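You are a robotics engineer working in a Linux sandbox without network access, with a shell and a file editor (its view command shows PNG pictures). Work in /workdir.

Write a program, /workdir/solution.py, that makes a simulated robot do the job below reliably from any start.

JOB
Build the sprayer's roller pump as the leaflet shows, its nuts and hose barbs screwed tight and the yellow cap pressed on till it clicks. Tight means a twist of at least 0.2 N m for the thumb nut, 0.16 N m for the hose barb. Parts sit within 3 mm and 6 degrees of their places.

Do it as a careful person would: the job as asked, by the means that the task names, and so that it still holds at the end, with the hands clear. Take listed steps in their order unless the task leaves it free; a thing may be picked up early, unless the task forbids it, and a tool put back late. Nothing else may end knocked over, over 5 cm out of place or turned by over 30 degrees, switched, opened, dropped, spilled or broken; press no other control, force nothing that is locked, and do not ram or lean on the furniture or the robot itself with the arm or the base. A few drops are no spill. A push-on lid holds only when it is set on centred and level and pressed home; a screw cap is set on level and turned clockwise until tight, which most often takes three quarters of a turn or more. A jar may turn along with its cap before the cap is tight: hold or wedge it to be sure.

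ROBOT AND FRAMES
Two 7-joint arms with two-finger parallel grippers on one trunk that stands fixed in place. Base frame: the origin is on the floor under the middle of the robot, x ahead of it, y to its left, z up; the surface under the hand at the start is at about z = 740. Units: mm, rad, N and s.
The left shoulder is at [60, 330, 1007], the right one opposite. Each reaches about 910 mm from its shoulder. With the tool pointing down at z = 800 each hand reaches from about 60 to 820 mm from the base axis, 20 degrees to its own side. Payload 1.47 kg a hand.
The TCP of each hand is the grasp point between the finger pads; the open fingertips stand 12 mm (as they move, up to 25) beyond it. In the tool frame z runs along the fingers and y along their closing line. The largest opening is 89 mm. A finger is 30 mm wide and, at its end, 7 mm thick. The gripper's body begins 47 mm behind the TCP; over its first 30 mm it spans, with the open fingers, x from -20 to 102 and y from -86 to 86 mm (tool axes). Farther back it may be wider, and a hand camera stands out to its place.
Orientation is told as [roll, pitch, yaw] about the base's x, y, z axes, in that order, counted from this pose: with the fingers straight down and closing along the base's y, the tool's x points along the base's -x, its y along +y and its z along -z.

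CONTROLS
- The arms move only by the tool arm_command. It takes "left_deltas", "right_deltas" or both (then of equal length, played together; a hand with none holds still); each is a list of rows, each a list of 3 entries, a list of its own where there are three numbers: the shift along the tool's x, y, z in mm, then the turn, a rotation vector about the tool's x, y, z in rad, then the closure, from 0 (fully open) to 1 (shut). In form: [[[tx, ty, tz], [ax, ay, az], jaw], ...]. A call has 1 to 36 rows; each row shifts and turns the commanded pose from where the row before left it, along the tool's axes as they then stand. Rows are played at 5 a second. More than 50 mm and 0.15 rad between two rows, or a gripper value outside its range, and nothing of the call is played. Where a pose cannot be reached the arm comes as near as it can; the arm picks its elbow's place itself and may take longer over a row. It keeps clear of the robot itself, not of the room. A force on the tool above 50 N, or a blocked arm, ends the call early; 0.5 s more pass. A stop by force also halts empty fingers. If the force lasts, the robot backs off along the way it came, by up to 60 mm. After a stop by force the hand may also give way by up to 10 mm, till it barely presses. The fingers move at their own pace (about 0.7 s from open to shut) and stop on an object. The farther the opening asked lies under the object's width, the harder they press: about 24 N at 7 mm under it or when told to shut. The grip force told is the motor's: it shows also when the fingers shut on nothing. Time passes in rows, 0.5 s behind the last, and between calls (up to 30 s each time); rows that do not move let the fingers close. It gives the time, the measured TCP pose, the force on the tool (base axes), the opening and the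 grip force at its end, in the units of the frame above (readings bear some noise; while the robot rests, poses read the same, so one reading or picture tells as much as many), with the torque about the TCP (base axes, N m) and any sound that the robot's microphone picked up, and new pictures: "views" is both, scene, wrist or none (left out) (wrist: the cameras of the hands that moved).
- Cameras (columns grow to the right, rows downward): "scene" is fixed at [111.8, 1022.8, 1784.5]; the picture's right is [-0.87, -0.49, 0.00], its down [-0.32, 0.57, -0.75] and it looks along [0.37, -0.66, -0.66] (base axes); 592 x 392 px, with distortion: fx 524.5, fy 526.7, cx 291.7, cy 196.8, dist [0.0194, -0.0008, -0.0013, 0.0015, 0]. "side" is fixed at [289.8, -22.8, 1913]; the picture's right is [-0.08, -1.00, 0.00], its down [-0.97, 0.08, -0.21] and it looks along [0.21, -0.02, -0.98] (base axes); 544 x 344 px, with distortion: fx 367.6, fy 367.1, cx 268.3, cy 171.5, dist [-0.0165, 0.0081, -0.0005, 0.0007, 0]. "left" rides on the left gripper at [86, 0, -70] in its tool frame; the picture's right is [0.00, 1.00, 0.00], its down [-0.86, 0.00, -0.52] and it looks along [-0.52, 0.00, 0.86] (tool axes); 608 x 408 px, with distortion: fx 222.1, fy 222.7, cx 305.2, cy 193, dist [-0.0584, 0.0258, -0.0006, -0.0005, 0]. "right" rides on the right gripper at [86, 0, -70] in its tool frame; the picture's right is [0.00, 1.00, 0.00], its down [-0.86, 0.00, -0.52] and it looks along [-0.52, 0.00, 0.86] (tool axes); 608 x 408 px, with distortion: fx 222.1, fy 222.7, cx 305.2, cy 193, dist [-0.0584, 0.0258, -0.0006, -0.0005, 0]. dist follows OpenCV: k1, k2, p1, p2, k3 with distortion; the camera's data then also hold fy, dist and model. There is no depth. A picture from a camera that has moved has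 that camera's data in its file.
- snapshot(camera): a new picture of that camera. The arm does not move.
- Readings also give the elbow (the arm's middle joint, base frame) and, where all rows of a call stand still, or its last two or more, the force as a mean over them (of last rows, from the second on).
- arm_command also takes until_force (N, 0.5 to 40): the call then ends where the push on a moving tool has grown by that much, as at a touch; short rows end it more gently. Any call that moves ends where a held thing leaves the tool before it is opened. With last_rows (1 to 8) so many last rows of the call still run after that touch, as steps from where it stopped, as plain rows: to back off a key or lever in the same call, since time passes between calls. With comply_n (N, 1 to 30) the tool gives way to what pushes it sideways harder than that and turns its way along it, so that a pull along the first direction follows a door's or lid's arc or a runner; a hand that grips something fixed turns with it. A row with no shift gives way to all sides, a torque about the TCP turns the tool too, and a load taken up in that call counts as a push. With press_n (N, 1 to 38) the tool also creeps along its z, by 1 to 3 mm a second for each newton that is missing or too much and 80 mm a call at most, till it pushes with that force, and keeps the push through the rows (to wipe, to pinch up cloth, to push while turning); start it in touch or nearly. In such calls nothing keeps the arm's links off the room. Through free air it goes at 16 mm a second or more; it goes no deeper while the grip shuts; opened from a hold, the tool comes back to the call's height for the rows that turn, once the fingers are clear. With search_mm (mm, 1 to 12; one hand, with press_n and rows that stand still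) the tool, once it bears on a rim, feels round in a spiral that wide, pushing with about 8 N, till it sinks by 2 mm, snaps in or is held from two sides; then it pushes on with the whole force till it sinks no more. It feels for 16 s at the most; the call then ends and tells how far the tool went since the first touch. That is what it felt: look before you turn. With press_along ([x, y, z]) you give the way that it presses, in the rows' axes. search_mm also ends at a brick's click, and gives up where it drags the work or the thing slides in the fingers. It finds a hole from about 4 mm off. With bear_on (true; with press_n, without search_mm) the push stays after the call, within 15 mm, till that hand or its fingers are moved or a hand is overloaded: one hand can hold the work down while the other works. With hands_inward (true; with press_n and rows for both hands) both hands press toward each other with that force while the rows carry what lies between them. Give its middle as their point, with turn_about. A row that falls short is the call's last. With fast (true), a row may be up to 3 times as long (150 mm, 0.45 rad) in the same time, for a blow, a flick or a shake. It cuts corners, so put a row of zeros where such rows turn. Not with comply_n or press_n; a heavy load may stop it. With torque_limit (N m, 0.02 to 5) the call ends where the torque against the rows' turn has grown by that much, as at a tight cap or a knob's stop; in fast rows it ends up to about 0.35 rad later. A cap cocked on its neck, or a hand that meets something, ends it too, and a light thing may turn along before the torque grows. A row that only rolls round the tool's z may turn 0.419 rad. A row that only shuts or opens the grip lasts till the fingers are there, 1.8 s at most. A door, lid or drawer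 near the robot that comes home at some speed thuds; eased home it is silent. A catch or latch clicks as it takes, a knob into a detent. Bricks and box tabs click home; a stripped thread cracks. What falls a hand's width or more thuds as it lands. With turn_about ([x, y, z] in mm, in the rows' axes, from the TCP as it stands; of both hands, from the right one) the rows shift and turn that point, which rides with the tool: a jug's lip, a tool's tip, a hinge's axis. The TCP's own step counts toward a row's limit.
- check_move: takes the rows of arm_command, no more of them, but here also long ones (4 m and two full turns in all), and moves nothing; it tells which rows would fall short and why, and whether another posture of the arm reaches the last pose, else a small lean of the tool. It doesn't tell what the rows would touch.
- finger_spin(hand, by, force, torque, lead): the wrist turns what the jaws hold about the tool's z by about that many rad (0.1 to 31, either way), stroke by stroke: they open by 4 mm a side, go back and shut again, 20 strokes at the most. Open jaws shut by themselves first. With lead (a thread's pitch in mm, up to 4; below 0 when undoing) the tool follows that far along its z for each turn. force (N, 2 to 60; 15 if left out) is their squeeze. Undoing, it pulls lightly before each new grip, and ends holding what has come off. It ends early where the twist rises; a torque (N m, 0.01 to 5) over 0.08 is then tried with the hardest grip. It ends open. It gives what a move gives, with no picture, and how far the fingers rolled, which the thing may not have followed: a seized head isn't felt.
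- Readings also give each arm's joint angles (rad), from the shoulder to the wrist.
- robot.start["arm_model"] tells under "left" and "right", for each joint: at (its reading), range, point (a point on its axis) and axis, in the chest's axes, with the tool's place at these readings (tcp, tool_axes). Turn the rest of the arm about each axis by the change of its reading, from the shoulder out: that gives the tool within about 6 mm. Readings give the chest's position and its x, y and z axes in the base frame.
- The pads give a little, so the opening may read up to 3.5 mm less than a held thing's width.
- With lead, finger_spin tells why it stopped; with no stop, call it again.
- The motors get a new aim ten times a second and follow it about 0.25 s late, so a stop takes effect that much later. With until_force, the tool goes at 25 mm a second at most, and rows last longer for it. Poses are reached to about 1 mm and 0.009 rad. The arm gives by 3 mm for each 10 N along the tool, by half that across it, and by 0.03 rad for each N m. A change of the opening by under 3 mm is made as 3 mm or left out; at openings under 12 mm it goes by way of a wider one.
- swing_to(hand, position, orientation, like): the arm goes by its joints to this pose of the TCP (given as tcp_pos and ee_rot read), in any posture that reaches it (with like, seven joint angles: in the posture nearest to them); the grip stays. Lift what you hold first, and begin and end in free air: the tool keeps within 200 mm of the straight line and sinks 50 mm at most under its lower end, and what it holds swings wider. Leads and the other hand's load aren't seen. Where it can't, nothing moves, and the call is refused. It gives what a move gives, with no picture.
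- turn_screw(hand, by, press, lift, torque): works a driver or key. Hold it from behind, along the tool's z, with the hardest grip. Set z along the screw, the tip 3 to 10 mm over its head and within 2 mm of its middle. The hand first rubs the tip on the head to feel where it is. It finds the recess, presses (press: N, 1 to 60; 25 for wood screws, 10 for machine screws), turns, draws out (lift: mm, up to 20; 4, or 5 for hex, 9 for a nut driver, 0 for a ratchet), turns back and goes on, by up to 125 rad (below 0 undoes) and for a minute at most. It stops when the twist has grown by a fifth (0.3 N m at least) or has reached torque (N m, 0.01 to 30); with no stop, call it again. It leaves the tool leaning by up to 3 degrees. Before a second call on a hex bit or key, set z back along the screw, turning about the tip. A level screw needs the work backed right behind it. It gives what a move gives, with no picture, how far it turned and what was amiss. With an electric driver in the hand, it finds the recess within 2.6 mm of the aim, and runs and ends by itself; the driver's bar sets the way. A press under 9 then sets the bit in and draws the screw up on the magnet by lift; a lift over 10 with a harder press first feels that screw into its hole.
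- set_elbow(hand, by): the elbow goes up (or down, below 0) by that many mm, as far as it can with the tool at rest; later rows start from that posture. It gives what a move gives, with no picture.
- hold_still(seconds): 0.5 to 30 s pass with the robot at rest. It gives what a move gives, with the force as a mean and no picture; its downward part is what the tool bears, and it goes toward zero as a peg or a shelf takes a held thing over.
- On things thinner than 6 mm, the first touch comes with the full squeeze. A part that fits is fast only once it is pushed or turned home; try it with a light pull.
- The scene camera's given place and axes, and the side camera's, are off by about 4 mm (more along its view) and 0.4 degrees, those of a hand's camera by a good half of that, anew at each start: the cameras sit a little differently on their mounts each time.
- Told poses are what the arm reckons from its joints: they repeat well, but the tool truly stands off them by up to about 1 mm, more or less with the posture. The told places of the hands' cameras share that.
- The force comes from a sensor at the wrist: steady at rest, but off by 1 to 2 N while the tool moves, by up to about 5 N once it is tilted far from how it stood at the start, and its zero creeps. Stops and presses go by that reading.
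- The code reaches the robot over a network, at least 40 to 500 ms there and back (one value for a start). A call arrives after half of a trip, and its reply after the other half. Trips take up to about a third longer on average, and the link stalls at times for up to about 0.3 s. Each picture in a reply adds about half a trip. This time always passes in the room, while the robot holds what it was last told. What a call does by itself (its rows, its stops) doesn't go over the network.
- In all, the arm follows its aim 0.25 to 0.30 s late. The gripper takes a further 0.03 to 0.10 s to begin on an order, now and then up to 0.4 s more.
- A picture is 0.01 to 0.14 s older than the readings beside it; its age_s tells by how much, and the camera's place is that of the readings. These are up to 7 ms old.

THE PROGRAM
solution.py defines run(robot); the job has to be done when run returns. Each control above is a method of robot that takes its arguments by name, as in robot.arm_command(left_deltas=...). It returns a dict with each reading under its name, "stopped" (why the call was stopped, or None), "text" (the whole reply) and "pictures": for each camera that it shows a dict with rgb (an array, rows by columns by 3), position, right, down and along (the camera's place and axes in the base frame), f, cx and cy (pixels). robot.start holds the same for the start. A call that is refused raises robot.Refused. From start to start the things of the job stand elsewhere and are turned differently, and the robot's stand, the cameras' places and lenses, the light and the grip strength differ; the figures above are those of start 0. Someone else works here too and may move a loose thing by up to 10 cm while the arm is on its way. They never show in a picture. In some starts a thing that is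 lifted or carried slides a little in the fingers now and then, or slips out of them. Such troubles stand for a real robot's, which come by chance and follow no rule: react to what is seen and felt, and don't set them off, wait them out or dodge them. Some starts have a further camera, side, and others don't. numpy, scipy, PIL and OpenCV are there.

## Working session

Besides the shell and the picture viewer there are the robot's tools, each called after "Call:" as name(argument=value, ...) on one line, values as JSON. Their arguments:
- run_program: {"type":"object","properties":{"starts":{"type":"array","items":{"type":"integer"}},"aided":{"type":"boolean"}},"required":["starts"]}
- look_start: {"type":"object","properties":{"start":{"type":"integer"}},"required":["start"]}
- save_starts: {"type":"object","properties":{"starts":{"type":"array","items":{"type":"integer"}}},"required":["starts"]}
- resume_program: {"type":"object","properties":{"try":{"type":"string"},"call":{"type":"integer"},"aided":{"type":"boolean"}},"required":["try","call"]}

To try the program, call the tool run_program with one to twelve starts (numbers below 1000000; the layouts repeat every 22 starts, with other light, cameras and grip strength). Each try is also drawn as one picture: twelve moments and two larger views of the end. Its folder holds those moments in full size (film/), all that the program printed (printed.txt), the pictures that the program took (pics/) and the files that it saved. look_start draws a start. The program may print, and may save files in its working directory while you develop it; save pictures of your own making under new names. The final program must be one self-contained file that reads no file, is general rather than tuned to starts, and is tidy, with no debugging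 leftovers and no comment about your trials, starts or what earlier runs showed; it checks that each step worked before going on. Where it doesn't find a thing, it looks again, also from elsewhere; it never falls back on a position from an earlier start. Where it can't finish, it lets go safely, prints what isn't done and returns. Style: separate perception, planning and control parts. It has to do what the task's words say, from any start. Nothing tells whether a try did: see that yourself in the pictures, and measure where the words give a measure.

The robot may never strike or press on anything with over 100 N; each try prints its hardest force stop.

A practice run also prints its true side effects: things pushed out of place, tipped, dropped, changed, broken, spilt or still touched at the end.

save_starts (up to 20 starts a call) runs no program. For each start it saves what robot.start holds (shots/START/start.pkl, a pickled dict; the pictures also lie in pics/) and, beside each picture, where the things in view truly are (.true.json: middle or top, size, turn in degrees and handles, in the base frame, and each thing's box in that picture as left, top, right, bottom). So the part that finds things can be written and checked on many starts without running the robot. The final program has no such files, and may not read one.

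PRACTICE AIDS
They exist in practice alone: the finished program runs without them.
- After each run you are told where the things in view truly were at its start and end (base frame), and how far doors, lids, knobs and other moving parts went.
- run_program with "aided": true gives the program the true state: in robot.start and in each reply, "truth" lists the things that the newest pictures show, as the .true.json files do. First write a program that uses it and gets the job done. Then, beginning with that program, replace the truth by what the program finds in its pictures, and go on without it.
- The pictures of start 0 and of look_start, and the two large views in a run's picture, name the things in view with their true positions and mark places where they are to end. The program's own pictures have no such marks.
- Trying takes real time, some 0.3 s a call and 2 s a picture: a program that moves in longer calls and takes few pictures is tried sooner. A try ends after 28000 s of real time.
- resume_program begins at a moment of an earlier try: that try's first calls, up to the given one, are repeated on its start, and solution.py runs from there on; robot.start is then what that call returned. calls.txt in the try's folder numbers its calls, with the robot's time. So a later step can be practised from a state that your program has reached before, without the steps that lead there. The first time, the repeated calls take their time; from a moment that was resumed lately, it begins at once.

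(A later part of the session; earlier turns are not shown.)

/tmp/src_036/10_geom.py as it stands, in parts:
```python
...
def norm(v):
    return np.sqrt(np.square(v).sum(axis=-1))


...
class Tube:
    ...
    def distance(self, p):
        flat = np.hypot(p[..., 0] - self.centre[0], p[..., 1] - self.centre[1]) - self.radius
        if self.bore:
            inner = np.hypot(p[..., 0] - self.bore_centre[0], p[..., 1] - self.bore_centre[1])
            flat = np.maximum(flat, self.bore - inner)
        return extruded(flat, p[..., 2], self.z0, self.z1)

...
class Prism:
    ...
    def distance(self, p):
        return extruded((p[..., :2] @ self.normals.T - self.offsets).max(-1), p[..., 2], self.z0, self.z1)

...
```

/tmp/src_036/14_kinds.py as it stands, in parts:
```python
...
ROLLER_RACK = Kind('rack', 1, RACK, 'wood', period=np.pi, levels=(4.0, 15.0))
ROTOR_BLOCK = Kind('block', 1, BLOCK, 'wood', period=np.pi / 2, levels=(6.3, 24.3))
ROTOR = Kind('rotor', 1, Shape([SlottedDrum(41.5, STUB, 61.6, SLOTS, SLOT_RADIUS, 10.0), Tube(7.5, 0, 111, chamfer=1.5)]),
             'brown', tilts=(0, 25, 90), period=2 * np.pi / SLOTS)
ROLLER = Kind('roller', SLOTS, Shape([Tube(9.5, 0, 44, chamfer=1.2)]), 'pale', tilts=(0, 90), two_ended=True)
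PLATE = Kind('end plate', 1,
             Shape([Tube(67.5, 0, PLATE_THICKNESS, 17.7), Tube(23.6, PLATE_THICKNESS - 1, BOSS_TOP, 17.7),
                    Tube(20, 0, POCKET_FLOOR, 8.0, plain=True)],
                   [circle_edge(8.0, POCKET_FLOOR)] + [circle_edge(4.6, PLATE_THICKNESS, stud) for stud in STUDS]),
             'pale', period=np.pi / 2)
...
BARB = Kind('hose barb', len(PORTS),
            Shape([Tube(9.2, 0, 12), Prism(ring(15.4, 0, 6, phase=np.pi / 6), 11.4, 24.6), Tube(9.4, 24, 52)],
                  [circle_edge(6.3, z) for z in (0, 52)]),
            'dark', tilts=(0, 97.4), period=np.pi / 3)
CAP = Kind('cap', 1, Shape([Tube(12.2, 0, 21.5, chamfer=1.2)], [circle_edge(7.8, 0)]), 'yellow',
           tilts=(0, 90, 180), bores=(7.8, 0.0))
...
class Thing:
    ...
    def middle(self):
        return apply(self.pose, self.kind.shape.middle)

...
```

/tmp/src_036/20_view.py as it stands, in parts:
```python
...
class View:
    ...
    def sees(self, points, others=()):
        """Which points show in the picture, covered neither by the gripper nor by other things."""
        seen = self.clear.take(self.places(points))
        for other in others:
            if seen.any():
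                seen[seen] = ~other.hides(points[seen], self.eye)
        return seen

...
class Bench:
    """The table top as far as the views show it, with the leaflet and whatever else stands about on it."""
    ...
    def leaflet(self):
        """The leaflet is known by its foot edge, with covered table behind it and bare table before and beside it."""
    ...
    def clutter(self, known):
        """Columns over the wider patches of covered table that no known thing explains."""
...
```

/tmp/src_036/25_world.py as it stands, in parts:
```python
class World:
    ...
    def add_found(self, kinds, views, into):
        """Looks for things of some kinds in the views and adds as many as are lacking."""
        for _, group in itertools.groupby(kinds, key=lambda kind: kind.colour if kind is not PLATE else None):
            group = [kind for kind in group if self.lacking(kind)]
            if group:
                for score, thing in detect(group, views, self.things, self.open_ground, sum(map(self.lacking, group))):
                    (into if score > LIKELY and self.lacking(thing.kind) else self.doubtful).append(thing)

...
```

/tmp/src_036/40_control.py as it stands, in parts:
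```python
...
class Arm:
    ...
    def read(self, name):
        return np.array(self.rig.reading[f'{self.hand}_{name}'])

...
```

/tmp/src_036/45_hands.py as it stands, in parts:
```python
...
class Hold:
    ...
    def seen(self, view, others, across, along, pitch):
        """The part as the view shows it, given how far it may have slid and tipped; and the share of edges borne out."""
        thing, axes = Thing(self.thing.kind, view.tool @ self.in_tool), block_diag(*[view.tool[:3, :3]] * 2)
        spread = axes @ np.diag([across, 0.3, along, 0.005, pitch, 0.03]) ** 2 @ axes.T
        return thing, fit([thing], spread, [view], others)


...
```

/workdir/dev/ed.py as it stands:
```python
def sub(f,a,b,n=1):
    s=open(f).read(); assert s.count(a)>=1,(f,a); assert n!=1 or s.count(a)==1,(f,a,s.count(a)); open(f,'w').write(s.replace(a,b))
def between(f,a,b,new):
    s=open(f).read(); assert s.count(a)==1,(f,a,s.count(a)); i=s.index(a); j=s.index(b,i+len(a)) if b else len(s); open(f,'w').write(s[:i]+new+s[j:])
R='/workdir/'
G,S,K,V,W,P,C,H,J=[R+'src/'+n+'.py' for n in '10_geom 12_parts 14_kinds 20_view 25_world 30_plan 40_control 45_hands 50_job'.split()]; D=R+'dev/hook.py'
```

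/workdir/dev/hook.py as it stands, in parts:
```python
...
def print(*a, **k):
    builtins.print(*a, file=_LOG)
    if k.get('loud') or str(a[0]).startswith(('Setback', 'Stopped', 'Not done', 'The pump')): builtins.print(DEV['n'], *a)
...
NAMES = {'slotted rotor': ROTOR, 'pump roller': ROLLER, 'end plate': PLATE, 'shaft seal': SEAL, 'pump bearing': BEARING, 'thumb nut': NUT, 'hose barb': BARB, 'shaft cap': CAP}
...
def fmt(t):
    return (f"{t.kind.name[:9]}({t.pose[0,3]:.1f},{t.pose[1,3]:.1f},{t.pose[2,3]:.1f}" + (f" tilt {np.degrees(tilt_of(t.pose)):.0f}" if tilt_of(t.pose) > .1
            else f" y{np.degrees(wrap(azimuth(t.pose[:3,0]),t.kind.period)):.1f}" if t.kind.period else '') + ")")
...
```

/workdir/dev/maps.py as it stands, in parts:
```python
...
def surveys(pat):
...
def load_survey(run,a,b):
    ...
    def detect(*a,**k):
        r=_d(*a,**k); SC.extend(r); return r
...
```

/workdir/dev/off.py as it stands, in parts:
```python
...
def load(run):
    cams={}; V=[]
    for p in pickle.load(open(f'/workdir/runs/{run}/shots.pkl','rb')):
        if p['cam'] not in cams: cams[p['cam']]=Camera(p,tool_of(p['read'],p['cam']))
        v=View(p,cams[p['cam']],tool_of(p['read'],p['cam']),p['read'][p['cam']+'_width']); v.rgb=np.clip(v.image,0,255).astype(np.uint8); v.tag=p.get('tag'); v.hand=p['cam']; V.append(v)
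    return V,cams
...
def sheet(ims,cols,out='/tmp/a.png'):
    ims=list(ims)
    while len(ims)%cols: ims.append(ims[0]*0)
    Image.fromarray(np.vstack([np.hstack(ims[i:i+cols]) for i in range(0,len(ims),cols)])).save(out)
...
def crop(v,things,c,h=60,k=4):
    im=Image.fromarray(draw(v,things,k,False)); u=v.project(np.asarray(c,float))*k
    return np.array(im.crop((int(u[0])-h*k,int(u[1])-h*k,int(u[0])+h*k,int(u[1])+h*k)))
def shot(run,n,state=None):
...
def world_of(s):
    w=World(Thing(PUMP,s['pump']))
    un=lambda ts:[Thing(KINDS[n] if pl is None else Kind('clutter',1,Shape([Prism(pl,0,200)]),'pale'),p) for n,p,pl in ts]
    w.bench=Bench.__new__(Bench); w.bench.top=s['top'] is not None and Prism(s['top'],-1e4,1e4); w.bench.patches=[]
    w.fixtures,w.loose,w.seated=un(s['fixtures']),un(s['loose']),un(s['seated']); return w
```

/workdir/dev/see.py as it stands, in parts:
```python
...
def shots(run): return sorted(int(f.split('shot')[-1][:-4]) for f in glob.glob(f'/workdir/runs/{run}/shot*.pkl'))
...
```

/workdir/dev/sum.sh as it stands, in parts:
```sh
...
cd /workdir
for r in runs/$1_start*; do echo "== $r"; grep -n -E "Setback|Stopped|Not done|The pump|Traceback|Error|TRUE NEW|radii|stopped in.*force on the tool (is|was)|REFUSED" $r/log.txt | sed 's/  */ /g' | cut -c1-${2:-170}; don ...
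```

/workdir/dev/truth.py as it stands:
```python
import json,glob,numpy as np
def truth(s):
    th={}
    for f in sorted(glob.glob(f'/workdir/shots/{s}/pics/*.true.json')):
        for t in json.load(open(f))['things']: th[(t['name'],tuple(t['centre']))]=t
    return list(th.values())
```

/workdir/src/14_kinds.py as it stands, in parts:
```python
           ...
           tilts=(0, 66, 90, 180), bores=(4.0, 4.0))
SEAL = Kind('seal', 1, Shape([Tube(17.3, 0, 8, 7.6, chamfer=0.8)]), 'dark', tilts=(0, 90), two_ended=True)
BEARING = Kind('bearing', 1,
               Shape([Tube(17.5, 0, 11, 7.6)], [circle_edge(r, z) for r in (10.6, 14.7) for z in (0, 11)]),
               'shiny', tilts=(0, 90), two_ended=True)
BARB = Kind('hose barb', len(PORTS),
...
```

```bash
cd /workdir; cat dev/see.py dev/off.py dev/maps.py dev/perch.py | cut -c1-260; for s in 162 164 165 166 167; do echo "== $s"; grep -n -E "Setback|perched|TRUE NEW|mode|# top seal" runs/036_start$s/log.txt | sed 's/  */ /g' | cut -c1-130 | head -24; done
```

```text
exec(open('/workdir/dev/off.py').read())
def shots(run): return sorted(int(f.split('shot')[-1][:-4]) for f in glob.glob(f'/workdir/runs/{run}/shot*.pkl'))
def around(run,c,upto=1e9,since=0,count=6,h=45,k=4):
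    V=[shot(run,n) for n in shots(run) if since<=n<=upto]; c=np.array(c,float)
    V=sorted([v for v in V if v.sees(c[None])[0]],key=lambda v:norm(v.eye-c))[:count]
    ims=[]
    for v in V:
        im=crop(v,world_of(v.st).things,c,h,k).copy(); cv2.putText(im,str(v.p['tag']),(5,15),0,0.5,(255,255,255)); ims.append(im)
    return ims
import sys,pickle,glob,time
sys.path.insert(0,'/workdir/dev')
for f in sorted(glob.glob('/workdir/src/*.py')): exec(compile(open(f).read(),f,'exec'))
from truth import truth
from PIL import Image
np.set_printoptions(precision=2,suppress=True,linewidth=160)
def tool_of(r,h): return frame(r[h+'_tcp_pos'],Rotation.from_euler('xyz',r[h+'_ee_rot']).as_matrix()@TOOL_DOWN)
def load(run):
    cams={}; V=[]
    for p in pickle.load(open(f'/workdir/runs/{run}/shots.pkl','rb')):
        if p['cam'] not in cams: cams[p['cam']]=Camera(p,tool_of(p['read'],p['cam']))
        v=View(p,cams[p['cam']],tool_of(p['read'],p['cam']),p['read'][p['cam']+'_width']); v.rgb=np.clip(v.image,0,255).astype(np.uint8); v.tag=p.get('tag'); v.hand=p['cam']; V.append(v)
    return V,cams
def draw(v,things,sc=2,label=True):
    im=cv2.resize(v.rgb,None,fx=sc,fy=sc,interpolation=cv2.INTER_CUBIC)
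    for t in things:
        P,_=outline(t,v,things)
        if len(P):
            uv=v.project(P)
            for u in uv: cv2.circle(im,tuple(int(a) for a in (u+.5)*sc-.5),1 if sc>2 else 0,(0,255,255) if t.kind.colour!='pale' else (255,0,255),-1)
            if label: cv2.putText(im,t.kind.name[:6],tuple(int(a) for a in uv.min(0)*sc),0,0.35,(255,255,255))
    return im
def sheet(ims,cols,out='/tmp/a.png'):
    ims=list(ims)
    while len(ims)%cols: ims.append(ims[0]*0)
    Image.fromarray(np.vstack([np.hstack(ims[i:i+cols]) for i in range(0,len(ims),cols)])).save(out)
PAL={'table':(0,90,0),'pale':(255,255,255),'yellow':(255,255,0),'dark':(60,60,200),'wood':(255,150,80),'brown':(120,60,0),'red':(255,0,0)}
def classes(v):
    im=np.zeros_like(v.rgb); im[v.clear]=(255,0,255)
    for k,c in PAL.items(): im[v.mask(k)]=c
    return im
STARTS=(0,3,5,6,8,10,14,15,19,21)
NAMES={'slotted rotor':ROTOR,'pump roller':ROLLER,'end plate':PLATE,'shaft seal':SEAL,'pump bearing':BEARING,'thumb nut':NUT,'hose barb':BARB,'shaft cap':CAP}
def true_things(s):
    out=[]
    for t in truth(s):
        k=NAMES[t['name']]; c=np.array(t['centre']); 
        th=Thing(k,frame(c-Z*k.height/2,turn(Z*np.radians(t['yaw'])+(Z*np.pi/4 if k is PLATE else 0)*0))); th.tilt=t['tilt']; th.c=c; out.append(th)
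    return out
def fmt(t,sc=None): return f"{t.kind.name[:6]}{'' if sc is None else '[%.2f]'%sc}({t.pose[0,3]:.1f},{t.pose[1,3]:.1f},{t.pose[2,3]:.1f}"+(f" tilt {np.degrees(tilt_of(t.pose)):.0f}" if tilt_of(t.pose)>.1 else f" y{np.degrees(wrap(azimuth(t.pose[:3,0]),t.kind.pe
def crop(v,things,c,h=60,k=4):
    im=Image.fromarray(draw(v,things,k,False)); u=v.project(np.asarray(c,float))*k
    return np.array(im.crop((int(u[0])-h*k,int(u[1])-h*k,int(u[0])+h*k,int(u[1])+h*k)))
def shot(run,n,state=None):
    import os
    p=pickle.load(open(f'/workdir/runs/{run}/shot{n}.pkl','rb'))
    if 'png' in p: p['rgb']=cv2.imdecode(p['png'],1)
    ns=sorted(int(f.split('state')[-1][:-4]) for f in glob.glob(f'/workdir/runs/{run}/state*.pkl'))
    st=p.get('st') or pickle.load(open(f'/workdir/runs/{run}/state{state or max([k for k in ns if k<n] or ns[:1])}.pkl','rb'))
    h=p['cam']; c=Camera(p,np.eye(4)); _,_,c.mount,c.gain=st['arms'][h]
    v=View(p,c,tool_of(p['read'],h),p['read'][h+'_width']); v.rgb=np.clip(v.image,0,255).astype(np.uint8); v.p=p; v.st=st; v.hand=h
    return v
KINDS={k.name:k for k in PARTS+(PUMP,ROLLER_RACK,ROTOR_BLOCK,TENT)}
def world_of(s):
    w=World(Thing(PUMP,s['pump']))
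    un=lambda ts:[Thing(KINDS[n] if pl is None else Kind('clutter',1,Shape([Prism(pl,0,200)]),'pale'),p) for n,p,pl in ts]
    w.bench=Bench.__new__(Bench); w.bench.top=s['top'] is not None and Prism(s['top'],-1e4,1e4); w.bench.patches=[]
    w.fixtures,w.loose,w.seated=un(s['fixtures']),un(s['loose']),un(s['seated']); return w
exec(open('/workdir/dev/see.py').read())
import re,os
def surveys(pat):
    out=[]
    for d in sorted(sum([glob.glob(f'/workdir/runs/{p}') for p in pat.split(',')],[])):
        run=os.path.basename(d); a=None; m=False
        for l in open(d+'/log.txt'):
            if l.startswith('== state'):
                n=int(l.split()[2])
                if m and n-a>30: out.append((run,a,n))
                a=n; m=False
            elif '# map' in l: m=True
    return out
def load_survey(run,a,b):
    st=pickle.load(open(f'/workdir/runs/{run}/state{b}.pkl','rb')); V=[]; T={}; cams={}
    for n in [n for n in shots(run) if a<n<=b][:20]:
        p=pickle.load(open(f'/workdir/runs/{run}/shot{n}.pkl','rb')); p['rgb']=cv2.imdecode(p['png'],1); h=p['cam']
        if h not in cams: cams[h]=c=Camera(p,np.eye(4)); _,_,c.mount,c.gain=st['arms'][h]
        v=View(p,cams[h],tool_of(p['read'],h),p['read'][h+'_width']); v.rgb=np.clip(v.image,0,255).astype(np.uint8); v.p=p; v.st=st; v.hand=h; V.append(v)
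        for t in p['truth'] or []:
            for k in [k for k in T if k[0]==t['name'] and norm(np.subtract(k[1],t['centre']))<4]: del T[k]
            T[(t['name'],tuple(t['centre']))]=t
    w=world_of(st); w.fixtures,w.loose=[],[]
    return V,w,[t for t in T.values() if t['name'] in NAMES]
def check(key):
    global detect
    V,w,T=load_survey(*key); SC=[]; _d=detect
    def detect(*a,**k):
        r=_d(*a,**k); SC.extend(r); return r
    t0=time.process_time(); w.map_bench(V); dt=time.process_time()-t0; detect=_d; out=[]; errs=[]
    for t in T:
        k=NAMES[t['name']]; c=np.array(t['centre'])
        if any(x.kind is k and norm(x.middle-c)<8 for x in w.seated): continue
        m=min([x for x in w.loose if x.kind is k],key=lambda x:norm(x.middle-c),default=None); e=norm(m.middle-c) if m else 99
        errs.append(min(e,5))
        if e>3.2 or abs(np.degrees(tilt_of(m.pose))-t['tilt'])%(180 if k.two_ended else 999)%168>12: out.append(f"{k.name} true {c} {t['tilt']} got {fmt(m) if e<40 else None}")
    return ' '.join(map(str,[key[0][1:],key[1],'%.0fs e%.1f'%(dt,np.mean(errs or [0])),{k.name:w.lacking(k) for k in PARTS+(ROLLER_RACK,ROTOR_BLOCK,TENT) if w.lacking(k)} or '',[fmt(t,sc) for sc,t in SC if t in w.things and sc<1.15] or '',
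        ('unused',[fmt(t,sc) for sc,t in SC if t not in w.things and sc>0.9]) if any(t not in w.things and sc>0.9 for sc,t in SC) else '',out or '']))
if __name__=='__main__':
    from multiprocessing import Pool
    cv2.setNumThreads(1)
    keys=surveys(sys.argv[1]); keys=eval(sys.argv[2]) if len(sys.argv)>2 else keys
    with Pool(2) as p:
        for r in p.imap(check,keys): print(r,flush=True)
__name__='x'
exec(open('/workdir/dev/maps.py').read())
def job(a):
    key,kinds=a; kinds=[KINDS[k] for k in kinds]
    V,w,T=load_survey(*key); c=w.pump.pose[:3,3]; out=[]
    close=[v for v in V if norm((v.tool[:3,3]-c)[:2])<20 and v.tool[2,3]<c[2]+180]
    for kind in kinds:
        t0=time.process_time(); col=0; th,e=find_perched(kind,[shifted(s.pose(w),(h-s.height)*Z) for s in SEATS if s.kind is kind and (kind is not ROLLER) for h in (s.height,s.entry)],w.pump,close,w.things)
        tr=min([t for t in T if NAMES[t['name']] is kind],key=lambda t:norm(t['centre']-th.middle),default=None)
        ok=tr and norm(tr['centre']-th.middle)<12
        ims=[crop(v,[th],th.middle,35,3).copy() for v in close[-4::2]]; im=np.hstack(ims); cv2.putText(im,f'{kind.name[:6]} {e:.2f} {col:.2f}',(5,15),0,0.5,(255,255,0))
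        out.append((f"{key[0][-3:]} {key[1]} {kind.name[:6]} e{e:.2f} c{col:.2f} {(th.middle-c).round()} tilt {np.degrees(tilt_of(th.pose)):.0f} {time.process_time()-t0:.0f}s"+(f" TRUE {(tr['centre']-th.middle).round(1)} {tr['tilt']}" if ok else ''),im))
    return out
keys=[k for k in surveys('032*') if k[1]>0]
R,N,SE,B,CA,BA,RO='roller','thumb nut','seal','bearing','cap','hose barb','rotor'
jobs={0:[RO],1:[N,SE,B],2:[N,SE,BA],3:[RO],4:[N,SE],5:[B,CA],6:[SE,N],7:[CA,B],8:[R],9:[R],10:[R],11:[R],12:[RO],13:[R],15:[R,'end plate'],16:[R],17:[R],20:[N,SE],21:[CA,B],22:[R]}
from multiprocessing import Pool
cv2.setNumThreads(1); ims=[]
sys.modules['x']=sys.modules['__main__']
with Pool(2) as p:
    for r in p.imap(job,[(keys[i],k) for i,k in jobs.items()]):
        for s,im in r: print(s,flush=True); ims.append(im)
sheet(ims,4)
== 162
34:mode ['rotor', 'roller', 'thumb nut', 'bearing', 'hose barb']
39:Setback: DROPPED the rotor.
64: # perched rotor(637.4,205.1,800.8 tilt 66) 1.04 err [0.1 0.57 0.35] tilt 66 yaw -105.0
66:Setback: there is no way to fetch the rotor.
90: # perched rotor(637.2,205.1,800.3 tilt 66) 0.98 err [-0.11 0.64 -0.12] tilt 66 yaw -105.0
92:Setback: there is no way to fetch the rotor.
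116: # perched rotor(637.2,205.3,800.8 tilt 66) 1.04 err [-0.01 0.68 0.44] tilt 66 yaw -105.0
118:Setback: there is no way to fetch the rotor.
142: # perched rotor(637.2,205.0,800.6 tilt 66) 1.00 err [-0.09 0.55 0.22] tilt 66 yaw -105.0
144:Setback: there is no way to fetch the rotor.
168: # perched rotor(637.2,205.2,800.8 tilt 66) 1.03 err [-0.05 0.65 0.5 ] tilt 66 yaw -105.0
170:Setback: there is no way to fetch the rotor.
194: # perched rotor(637.3,205.2,800.7 tilt 66) 0.96 err [-0.07 0.72 0.1 ] tilt 66 yaw -105.0
196:Setback: there is no way to fetch the rotor.
222: # perched rotor(637.3,205.1,800.9 tilt 66) 1.05 err [-0.03 0.61 0.44] tilt 66 yaw -105.0
224:Setback: there is no way to fetch the rotor.
== 164
34:mode ['roller', 'roller', 'thumb nut', 'seal', 'cap']
73: # TRUE NEW 81 pump roller [567.0, 0.0, 792.0] 0
91:Setback: the left arm did not get there: stopped in row 5 (left hand): the held thing left the tool; the commanded pose is now 
97: # TRUE NEW 99 pump roller [484.0, -42.0, 750.0] 90
133:Setback: DROPPED the roller.
137: # TRUE NEW 153 pump roller [565.0, 18.0, 824.0] 88
171: # perched roller(581.2,3.6,824.4 tilt 89) 1.19 err [-0.32 0.1 0.81] tilt 88 yaw 48.0
193: # TRUE NEW 218 pump roller [576.0, -24.0, 792.0] 0
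222: # TRUE NEW 241 pump roller [601.0, -34.0, 792.0] 0
260:Setback: DROPPED the roller.
264: # TRUE NEW 275 pump roller [627.0, -14.0, 836.0] 0
297: # perched roller(627.4,-14.5,814.2) 1.21 err [ 0.17 -0.11 0.21] tilt 0 yaw -2.0
319: # TRUE NEW 341 pump roller [623.0, 22.0, 792.0] 0
363: # TRUE NEW 377 pump roller [625.0, -24.0, 792.0] 0
408: # TRUE NEW 414 pump roller [633.0, 0.0, 792.0] 0
456: # TRUE NEW 454 pump roller [601.0, 33.0, 792.0] 180
457: # TRUE NEW 454 pump roller [556.0, 8.0, 824.0] 88
498: # perched roller(571.7,-6.6,824.7 tilt 90) 1.26 err [-0.34 0.43 0.77] tilt 88 yaw -123.0
500:Setback: there is no way to fetch the roller.
526:Setback: there is no way to fetch the roller.
558: # perched roller(571.9,-6.5,823.6 tilt 87) 1.22 err [-0.23 0.37 0.75] tilt 88 yaw -123.0
560:Setback: there is no way to fetch the roller.
593: # perched roller(571.7,-6.7,824.6 tilt 90) 1.22 err [-0.42 0.24 0.64] tilt 88 yaw -123.0
595:Setback: there is no way to fetch the roller.
== 165
34:mode ['roller', 'roller', 'thumb nut', 'seal', 'cap']
67:Setback: DROPPED the roller.
71: # TRUE NEW 79 pump roller [648.0, 84.0, 824.0] 90
107:Setback: DROPPED the roller.
111: # TRUE NEW 133 pump roller [575.0, 125.0, 792.0] 0
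155: # TRUE NEW 191 pump roller [624.0, 123.0, 792.0] 0
187:Setback: the roller does not go in.
243: # TRUE NEW 286 pump roller [601.0, 134.0, 792.0] 0
275:Setback: the roller does not go in.
338:Setback: the left arm did not get there: it fell short.
385: # TRUE NEW 448 pump roller [567.0, 101.0, 792.0] 0
429: # TRUE NEW 484 pump roller [576.0, 78.0, 792.0] 0
473: # TRUE NEW 520 pump roller [599.0, 67.0, 792.0] 0
519: # TRUE NEW 558 pump roller [657.0, 88.0, 824.0] 90
520: # TRUE NEW 558 pump roller [621.0, 73.0, 792.0] 0
528:Setback: there is no way to fetch the roller.
560:Setback: the roller is not where it was.
589:Setback: there is no way to fetch the roller.
614:Setback: there is no way to fetch the roller.
639:Setback: there is no way to fetch the roller.
664:Setback: there is no way to fetch the roller.
689:Setback: there is no way to fetch the roller.
714:Setback: there is no way to fetch the roller.
== 166
34:mode ['roller', 'thumb nut', 'thumb nut', 'seal', 'bearing', 'cap']
67:Setback: DROPPED the roller.
71: # TRUE NEW 79 pump roller [604.0, 67.0, 823.0] 90
107:Setback: the right arm did not get there: it fell short.
109:Setback: the right arm did not get there: it fell short.
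154:Setback: the left arm did not get there: it fell short.
199:Setback: the right arm did not get there: it fell short.
201:Setback: the right arm did not get there: it fell short.
255:Setback: the roller does not go in.
265: # TRUE NEW 325 pump roller [586.0, 55.0, 824.0] 90
300: # perched roller(604.6,43.3,824.1 tilt 88) 1.25 err [-0.09 -0.17 0.95] tilt 90 yaw -121.0
323:Setback: the roller does not go in.
368: # perched roller(604.9,43.2,824.5 tilt 88) 1.23 err [ 0.14 -0.27 1.21] tilt 90 yaw -121.0
391:Setback: the roller does not go in.
444:Setback: the roller does not go in.
== 167
35:mode ['rotor', 'roller', 'thumb nut', 'bearing', 'hose barb']
40:Setback: DROPPED the rotor.
65: # perched rotor(626.9,77.5,826.9 tilt 98) 0.52 err [-11.19 10.94 -5.22] tilt 11 yaw 1.0
89: # perched rotor(626.9,78.0,826.4 tilt 98) 0.52 err [-11.67 11.03 -5.7 ] tilt 11 yaw 1.0
113: # perched rotor(600.5,93.4,769.4 tilt 12) 1.09 err [-0.52 0.2 -0.25] tilt 11 yaw 1.0
136: # TRUE NEW 197 slotted rotor [600.0, 100.0, 808.0] 0
157:Setback: DROPPED the roller.
161: # TRUE NEW 216 pump roller [633.0, 100.0, 792.0] 0
204: # TRUE NEW 273 pump roller [578.0, 124.0, 792.0] 0
233: # TRUE NEW 296 pump roller [567.0, 100.0, 792.0] 0
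262: # TRUE NEW 319 pump roller [577.0, 77.0, 792.0] 0
291: # TRUE NEW 342 pump roller [601.0, 66.0, 792.0] 0
321: # TRUE NEW 366 pump roller [623.0, 78.0, 792.0] 0
369:Setback: the roller does not go in.
426:Setback: the roller does not go in.
482:Setback: the roller does not go in.
538:Setback: the roller does not go in.
594:Setback: the roller does not go in.
650:Setback: the roller does not go in.
661: # TRUE NEW 761 pump roller [631.0, 95.0, 792.0] 0
711:Setback: the roller does not go in.
768:Setback: the roller does not go in.
```

```bash
cd /workdir; cat > /tmp/ph.py <<'E'
__name__='x'
exec(open('/workdir/dev/maps.py').read())
ims=[]; seen=[]
for key in surveys('036*'):
    if key[1]==0: continue
    st=pickle.load(open(f'/workdir/runs/{key[0]}/state{key[2]}.pkl','rb')); w=world_of(st)
    T={}
    for n in [n for n in shots(key[0]) if key[1]<n<=key[2]][:20]:
        p=pickle.load(open(f'/workdir/runs/{key[0]}/shot{n}.pkl','rb'))
        for t in p['truth'] or []: T[(t['name'],tuple(t['centre']))]=t
    for th in w.loose:
        if th.kind in (CAP,BARB): continue
        if not any(NAMES.get(t['name']) is th.kind and norm(th.middle-t['centre'])<10 for t in T.values()):
            if any(r==key[0] and norm(m-th.middle)<25 for r,m in seen): continue
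            seen.append((key[0],th.middle)); print(key,fmt(th), 'clutter0', min([c.distance(th.middle) for c in world_of(pickle.load(open(sorted(glob.glob(f'/workdir/runs/{key[0]}/state*.pkl'),key=lambda f:int(f.split('state')[-1][:-4]))[1],'rb'))).fixtures if c.kind.name=='clutter'],default=999).round())
            V=[shot(key[0],n) for n in shots(key[0]) if key[1]<n<=key[2]][:20]
            v=min([v for v in V if v.sees(th.middle[None])[0]],key=lambda v:norm(v.eye-th.middle))
            im=crop(v,[th],th.middle,45,2).copy(); cv2.putText(im,f'{key[0][-3:]} {key[1]}',(5,15),0,0.5,(255,255,0)); ims.append(im)
sheet(ims[:40],8)
E
OMP_NUM_THREADS=1 timeout 550 python /tmp/ph.py
```

```text
('036_start160', 77, 122) bearin(909.4,-292.8,757.4 tilt 90) clutter0 6.0
('036_start160', 77, 122) roller(896.3,829.1,749.3 tilt 89) clutter0 -1.0Traceback (most recent call last):
  File "/tmp/ph.py", line 17, in <module>
    v=min([v for v in V if v.sees(th.middle[None])[0]],key=lambda v:norm(v.eye-th.middle))
ValueError: min() iterable argument is empty
```

View /tmp/a.png

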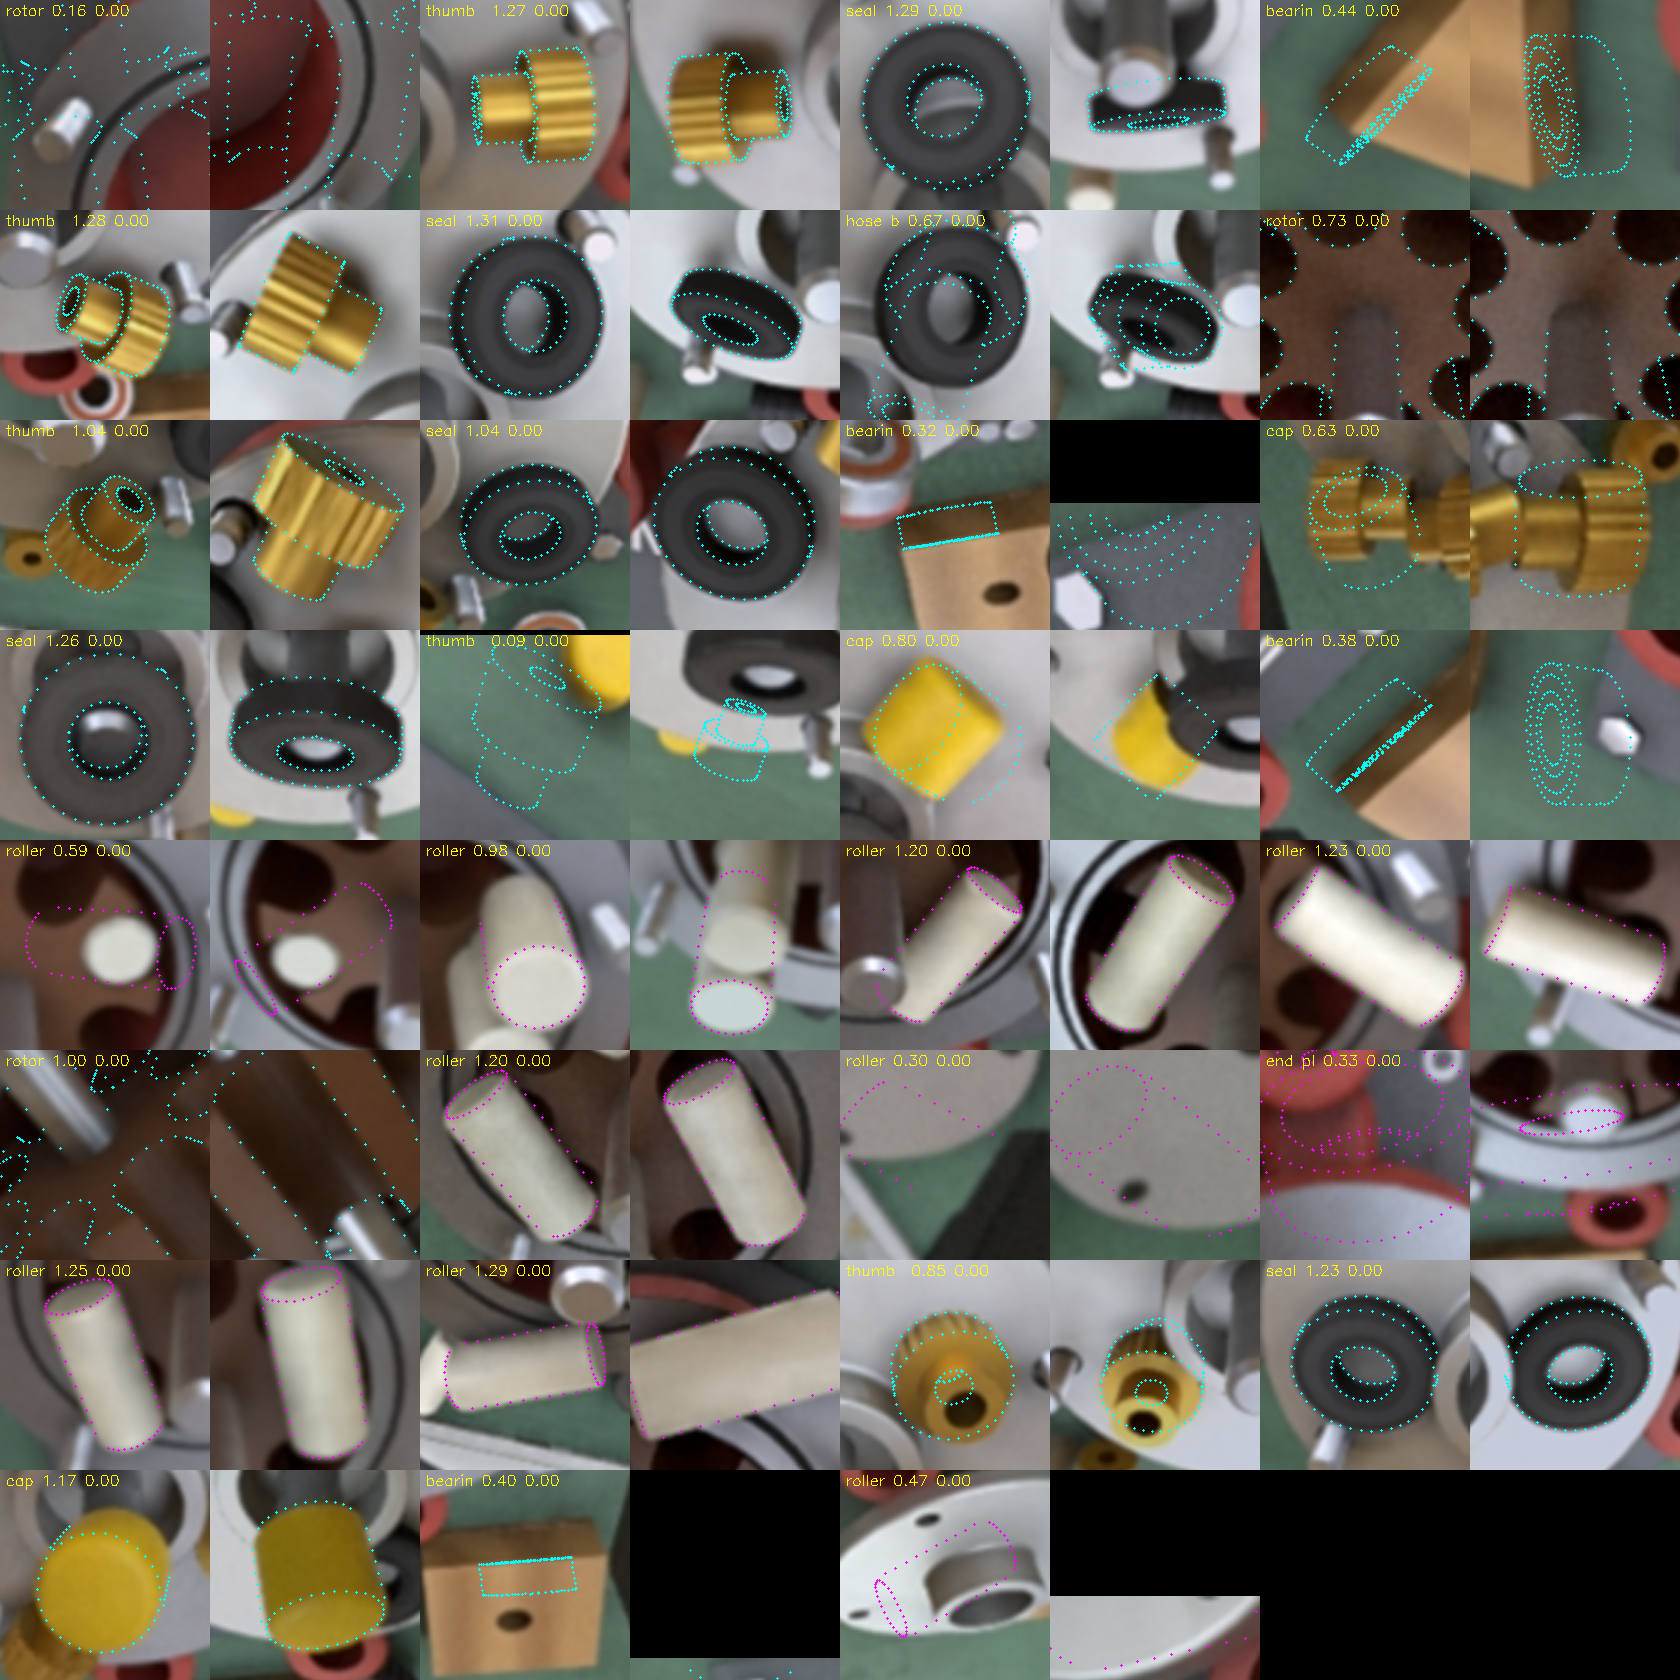

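```bash
cd /workdir; sed -i 's/v=min(\[v for v in V if v.sees(th.middle\[None\])\[0\]\],key/v=min([v for v in V if v.sees(th.middle[None])[0]] or V,key/' /tmp/ph.py; OMP_NUM_THREADS=1 timeout 550 python /tmp/ph.py
```

```text
('036_start160', 77, 122) bearin(909.4,-292.8,757.4 tilt 90) clutter0 6.0
('036_start160', 77, 122) roller(896.3,829.1,749.3 tilt 89) clutter0 -1.0
('036_start160', 174, 216) roller(915.2,-320.6,740.0) clutter0 -4.0
('036_start160', 1175, 1223) seal(566.1,270.9,765.6 tilt 94) clutter0 392.0
('036_start160', 1224, 1265) seal(678.4,202.7,765.3 tilt 91) clutter0 352.0
('036_start160', 1574, 1620) bearin(559.3,305.0,757.0 tilt 87) clutter0 395.0
('036_start160', 1626, 1674) bearin(592.9,-96.8,771.7 tilt 87) clutter0 346.0
('036_start161', 379, 421) roller(952.1,-507.6,749.5 tilt 90) clutter0 -10.0
('036_start161', 700, 744) roller(910.7,-475.3,749.4 tilt 90) clutter0 1.0
('036_start162', 53, 95) bearin(801.2,441.9,757.4 tilt 93) clutter0 511.0
('036_start163', 692, 736) roller(903.9,-379.4,749.6 tilt 90) clutter0 5.0
('036_start163', 737, 778) roller(953.8,683.5,749.6 tilt 90) clutter0 2.0
('036_start163', 924, 965) roller(939.1,-359.0,749.4 tilt 90) clutter0 -0.0
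('036_start163', 965, 1011) roller(564.2,199.4,748.0) clutter0 588.0
('036_start164', 513, 554) roller(934.8,-499.6,749.6 tilt 90) clutter0 -9.0
('036_start165', 76, 118) roller(930.4,-359.7,749.4 tilt 90) clutter0 0.0
('036_start165', 130, 173) roller(905.8,-386.3,749.2 tilt 90) clutter0 1.0
('036_start165', 130, 173) roller(948.1,-405.9,749.5 tilt 90) clutter0 -10.0
('036_start165', 130, 173) bearin(794.2,299.7,757.8 tilt 94) clutter0 390.0
('036_start166', 76, 118) roller(917.7,-366.5,749.3 tilt 90) clutter0 -1.0
('036_start166', 135, 177) roller(913.6,682.6,749.4 tilt 90) clutter0 4.0
('036_start167', 213, 255) roller(936.3,-360.4,749.5 tilt 90) clutter0 -2.0
('036_start167', 412, 455) roller(911.0,-411.5,749.5 tilt 90) clutter0 -7.0
('036_start167', 758, 806) roller(908.6,-409.3,740.0) clutter0 6.0
('036_start167', 833, 877) roller(910.8,685.3,749.5 tilt 90) clutter0 5.0
```

View /tmp/a.png

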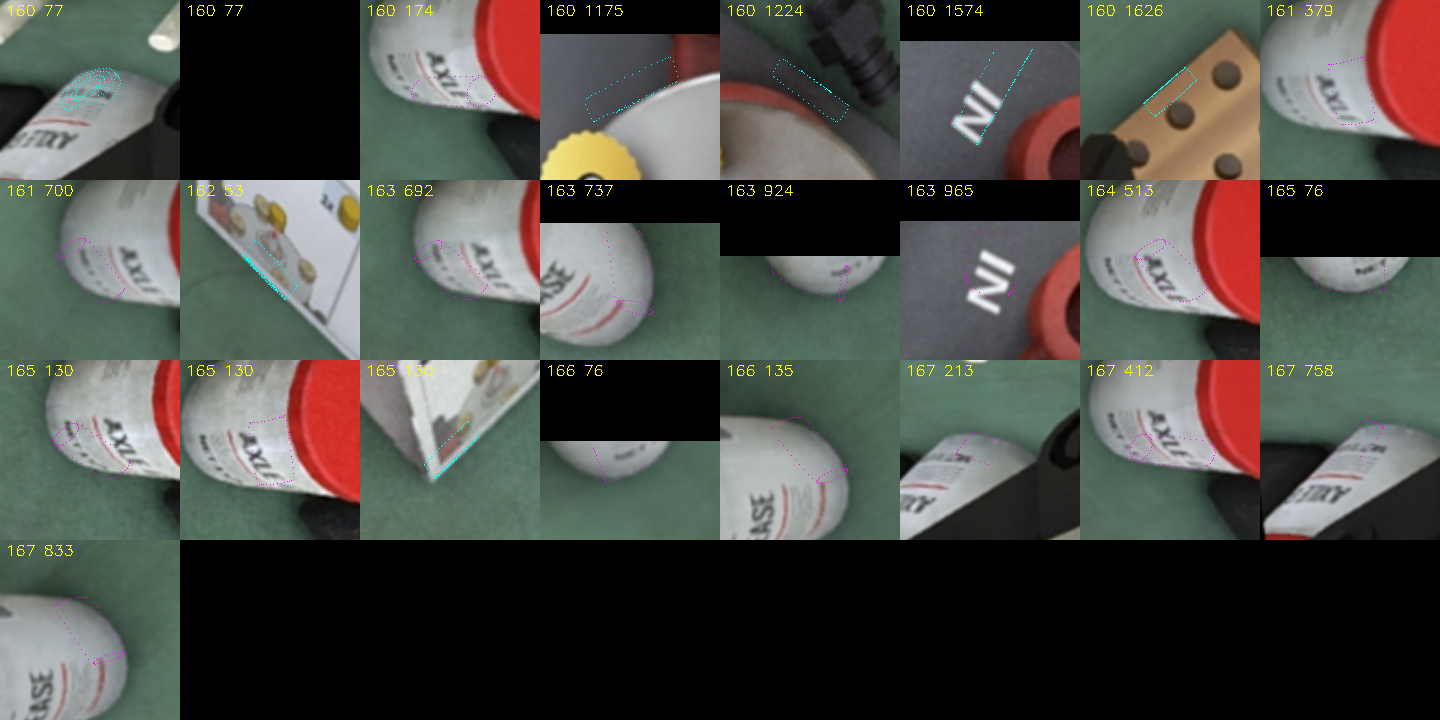

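```bash
cd /workdir; grep -h -E "TRUE NEW [0-9]+ (shaft seal|pump bearing)" runs/*/log.txt | awk '{print $5,$6,$(NF-1),$NF}' | sort | uniq -c | sort -k4,4 | head -40
exec 2>&1; python - <<'E'
exec(open('/workdir/dev/ed.py').read())
sub(K,"'dark', tilts=(0, 90), two_ended=True)","'dark', two_ended=True)")
sub(K,"'shiny', tilts=(0, 90), two_ended=True)","'shiny', two_ended=True)")
E
cat > /tmp/ph2.py <<'E'
__name__='x'
exec(open('/workdir/dev/maps.py').read())
def job(key):
    V,w,T=load_survey(*key); w.bench=Bench(V); w.fixtures=w.bench.leaflet(); w.add_found((ROLLER_RACK,ROTOR_BLOCK),V,w.fixtures); w.add_found((ROTOR,PLATE),V,w.loose)
    cl=w.bench.clutter(w.things); out=[]
    for sc,t in detect([ROLLER],V,w.things,w.open_ground,9):
        real=any(NAMES[x['name']] is ROLLER and norm(t.middle-x['centre'])<8 for x in T)
        out.append(f"{'' if real else 'PH'}{sc:.2f}"+(f"({d:.0f})" if (d:=min([c.distance(t.middle) for c in cl],default=99))<30 else '')+('' if real else str(t.middle[:2].round())))
    return f'{key[0][-3:]} {key[1]} '+' '.join(out)
keys=[k for k in surveys('036*') if (k[0][-3:],k[1]) in [('160',77),('160',174),('161',379),('163',737),('164',513),('165',76),('165',130),('166',76),('166',135),('167',213),('167',412),('167',758)]]
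from multiprocessing import Pool
cv2.setNumThreads(1); sys.modules['x']=sys.modules['__main__']
with Pool(2) as p:
    for r in p.imap(job,keys): print(r,flush=True)
E
OMP_NUM_THREADS=1 timeout 550 python /tmp/ph2.py
```

```text
      2 shaft seal 744.0] 0
      1 pump bearing 745.0] 0
      1 pump bearing 745.0] 180
      1 pump bearing 750.0] 15
      1 pump bearing 758.0] 90
      3 shaft seal 827.0] 180
     21 pump bearing 836.0] 0
      1 shaft seal 837.0] 140
      1 shaft seal 838.0] 138
      1 shaft seal 839.0] 7
      1 pump bearing 840.0] 90
      4 shaft seal 840.0] 7
      1 shaft seal 841.0] 7
      4 pump bearing 842.0] 5
      1 shaft seal 863.0] 26
160 77 1.82 1.71 1.67 1.65 1.43 1.42 1.38 PH0.98(19)[903. 829.] PH0.98[529. 461.] PH0.98[573. 461.] PH0.85[543. 297.] PH0.85[829. 313.] PH0.85(-6)[ 919. -271.] PH0.82[545.  97.] PH0.80[531. 262.] PH0.74[511. 419.]
160 174 1.64 1.57 1.49 1.47 1.32 1.32 PH1.05(-5)[ 915. -321.] PH0.99(-8)[909. 847.] PH0.98[566. 415.] PH0.92(-2)[902. 808.] PH0.90[578. 387.] PH0.85(-1)[ 914. -275.] PH0.81[531. 113.] PH0.81[542. 299.] PH0.80[531. 255.]
161 379 1.72 1.69 1.60 1.58 1.52 1.45 PH0.99(-10)[ 940. -526.] PH0.91[550. 108.] PH0.88[ 551. -117.] PH0.85(-3)[ 916. -479.] PH0.76[530. -37.] PH0.76(-10)[ 962. -488.] PH0.75(-3)[906. 595.] PH0.74[540. -94.] PH0.73[534.  57.]
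163 737 PH1.02(7)[932. 683.] PH0.98[526. 326.] PH0.98[572. 320.] PH0.95(-3)[ 908. -420.] PH0.91[584. 276.] PH0.89[515. 288.] PH0.86[568. 202.] PH0.83[543.  -2.] PH0.82(-5)[ 919. -375.] PH0.78[ 210. -450.] PH0.73[563.  -5.]
164 513 PH1.00(-9)[ 934. -522.] PH0.96(2)[ 908. -508.] PH0.90(-0)[900. 622.] PH0.84[547. 102.] PH0.82[ 553. -112.] PH0.79(-9)[ 971. -493.] PH0.73(-0)[917. 585.] PH0.70[534.  68.]
165 76 1.75 1.72 1.71 1.71 1.71 1.70 1.54 PH1.16(-4)[ 916. -376.] PH0.98(5)[923. 682.] PH0.98(-10)[ 935. -431.] PH0.83[549. 206.] PH0.81[545.  -7.] PH0.71[533. 156.]
165 130 1.75 1.72 1.72 1.70 1.64 1.61 PH1.07(6)[ 909. -408.] PH1.04(-10)[ 936. -424.] PH0.92(3)[924. 682.] PH0.88[549. 197.] PH0.76[551.  -8.] PH0.73[533.  10.]
166 76 1.75 1.71 1.71 1.70 1.66 1.62 1.62 PH1.00(-1)[ 911. -387.] PH0.98(3)[934. 680.] PH0.88[552. 208.] PH0.81[554.  -9.] PH0.72[540.  -0.] PH0.72[530. 134.] PH0.71[533. 159.]
166 135 1.72 1.72 1.68 1.66 1.65 1.58 1.58 PH1.02(4)[935. 681.] PH0.96(-9)[ 942. -425.] PH0.87(-0)[ 910. -400.] PH0.82[553. 210.] PH0.79[542. -16.] PH0.78[533. 146.]
167 213 1.77 1.70 1.69 1.69 1.68 1.67 1.64 PH1.04(-1)[ 921. -376.] PH0.98(-2)[926. 682.] PH0.90[549. 206.] PH0.85[542.  -3.] PH0.84[514. 313.] PH0.80[549. -18.] PH0.71[534. 157.]
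167 412 1.72 1.64 PH1.04(-6)[ 923. -430.] PH0.91(4)[ 915. -375.] PH0.84[549. 206.] PH0.81[556.  -8.] PH0.77[532. 151.] PH0.71(-4)[908. 693.]
167 758 1.75 1.65 PH0.98(-10)[ 941. -442.] PH0.93(-10)[ 925. -390.] PH0.92[549. 206.] PH0.79[542. -16.] PH0.74[533. 155.]
```

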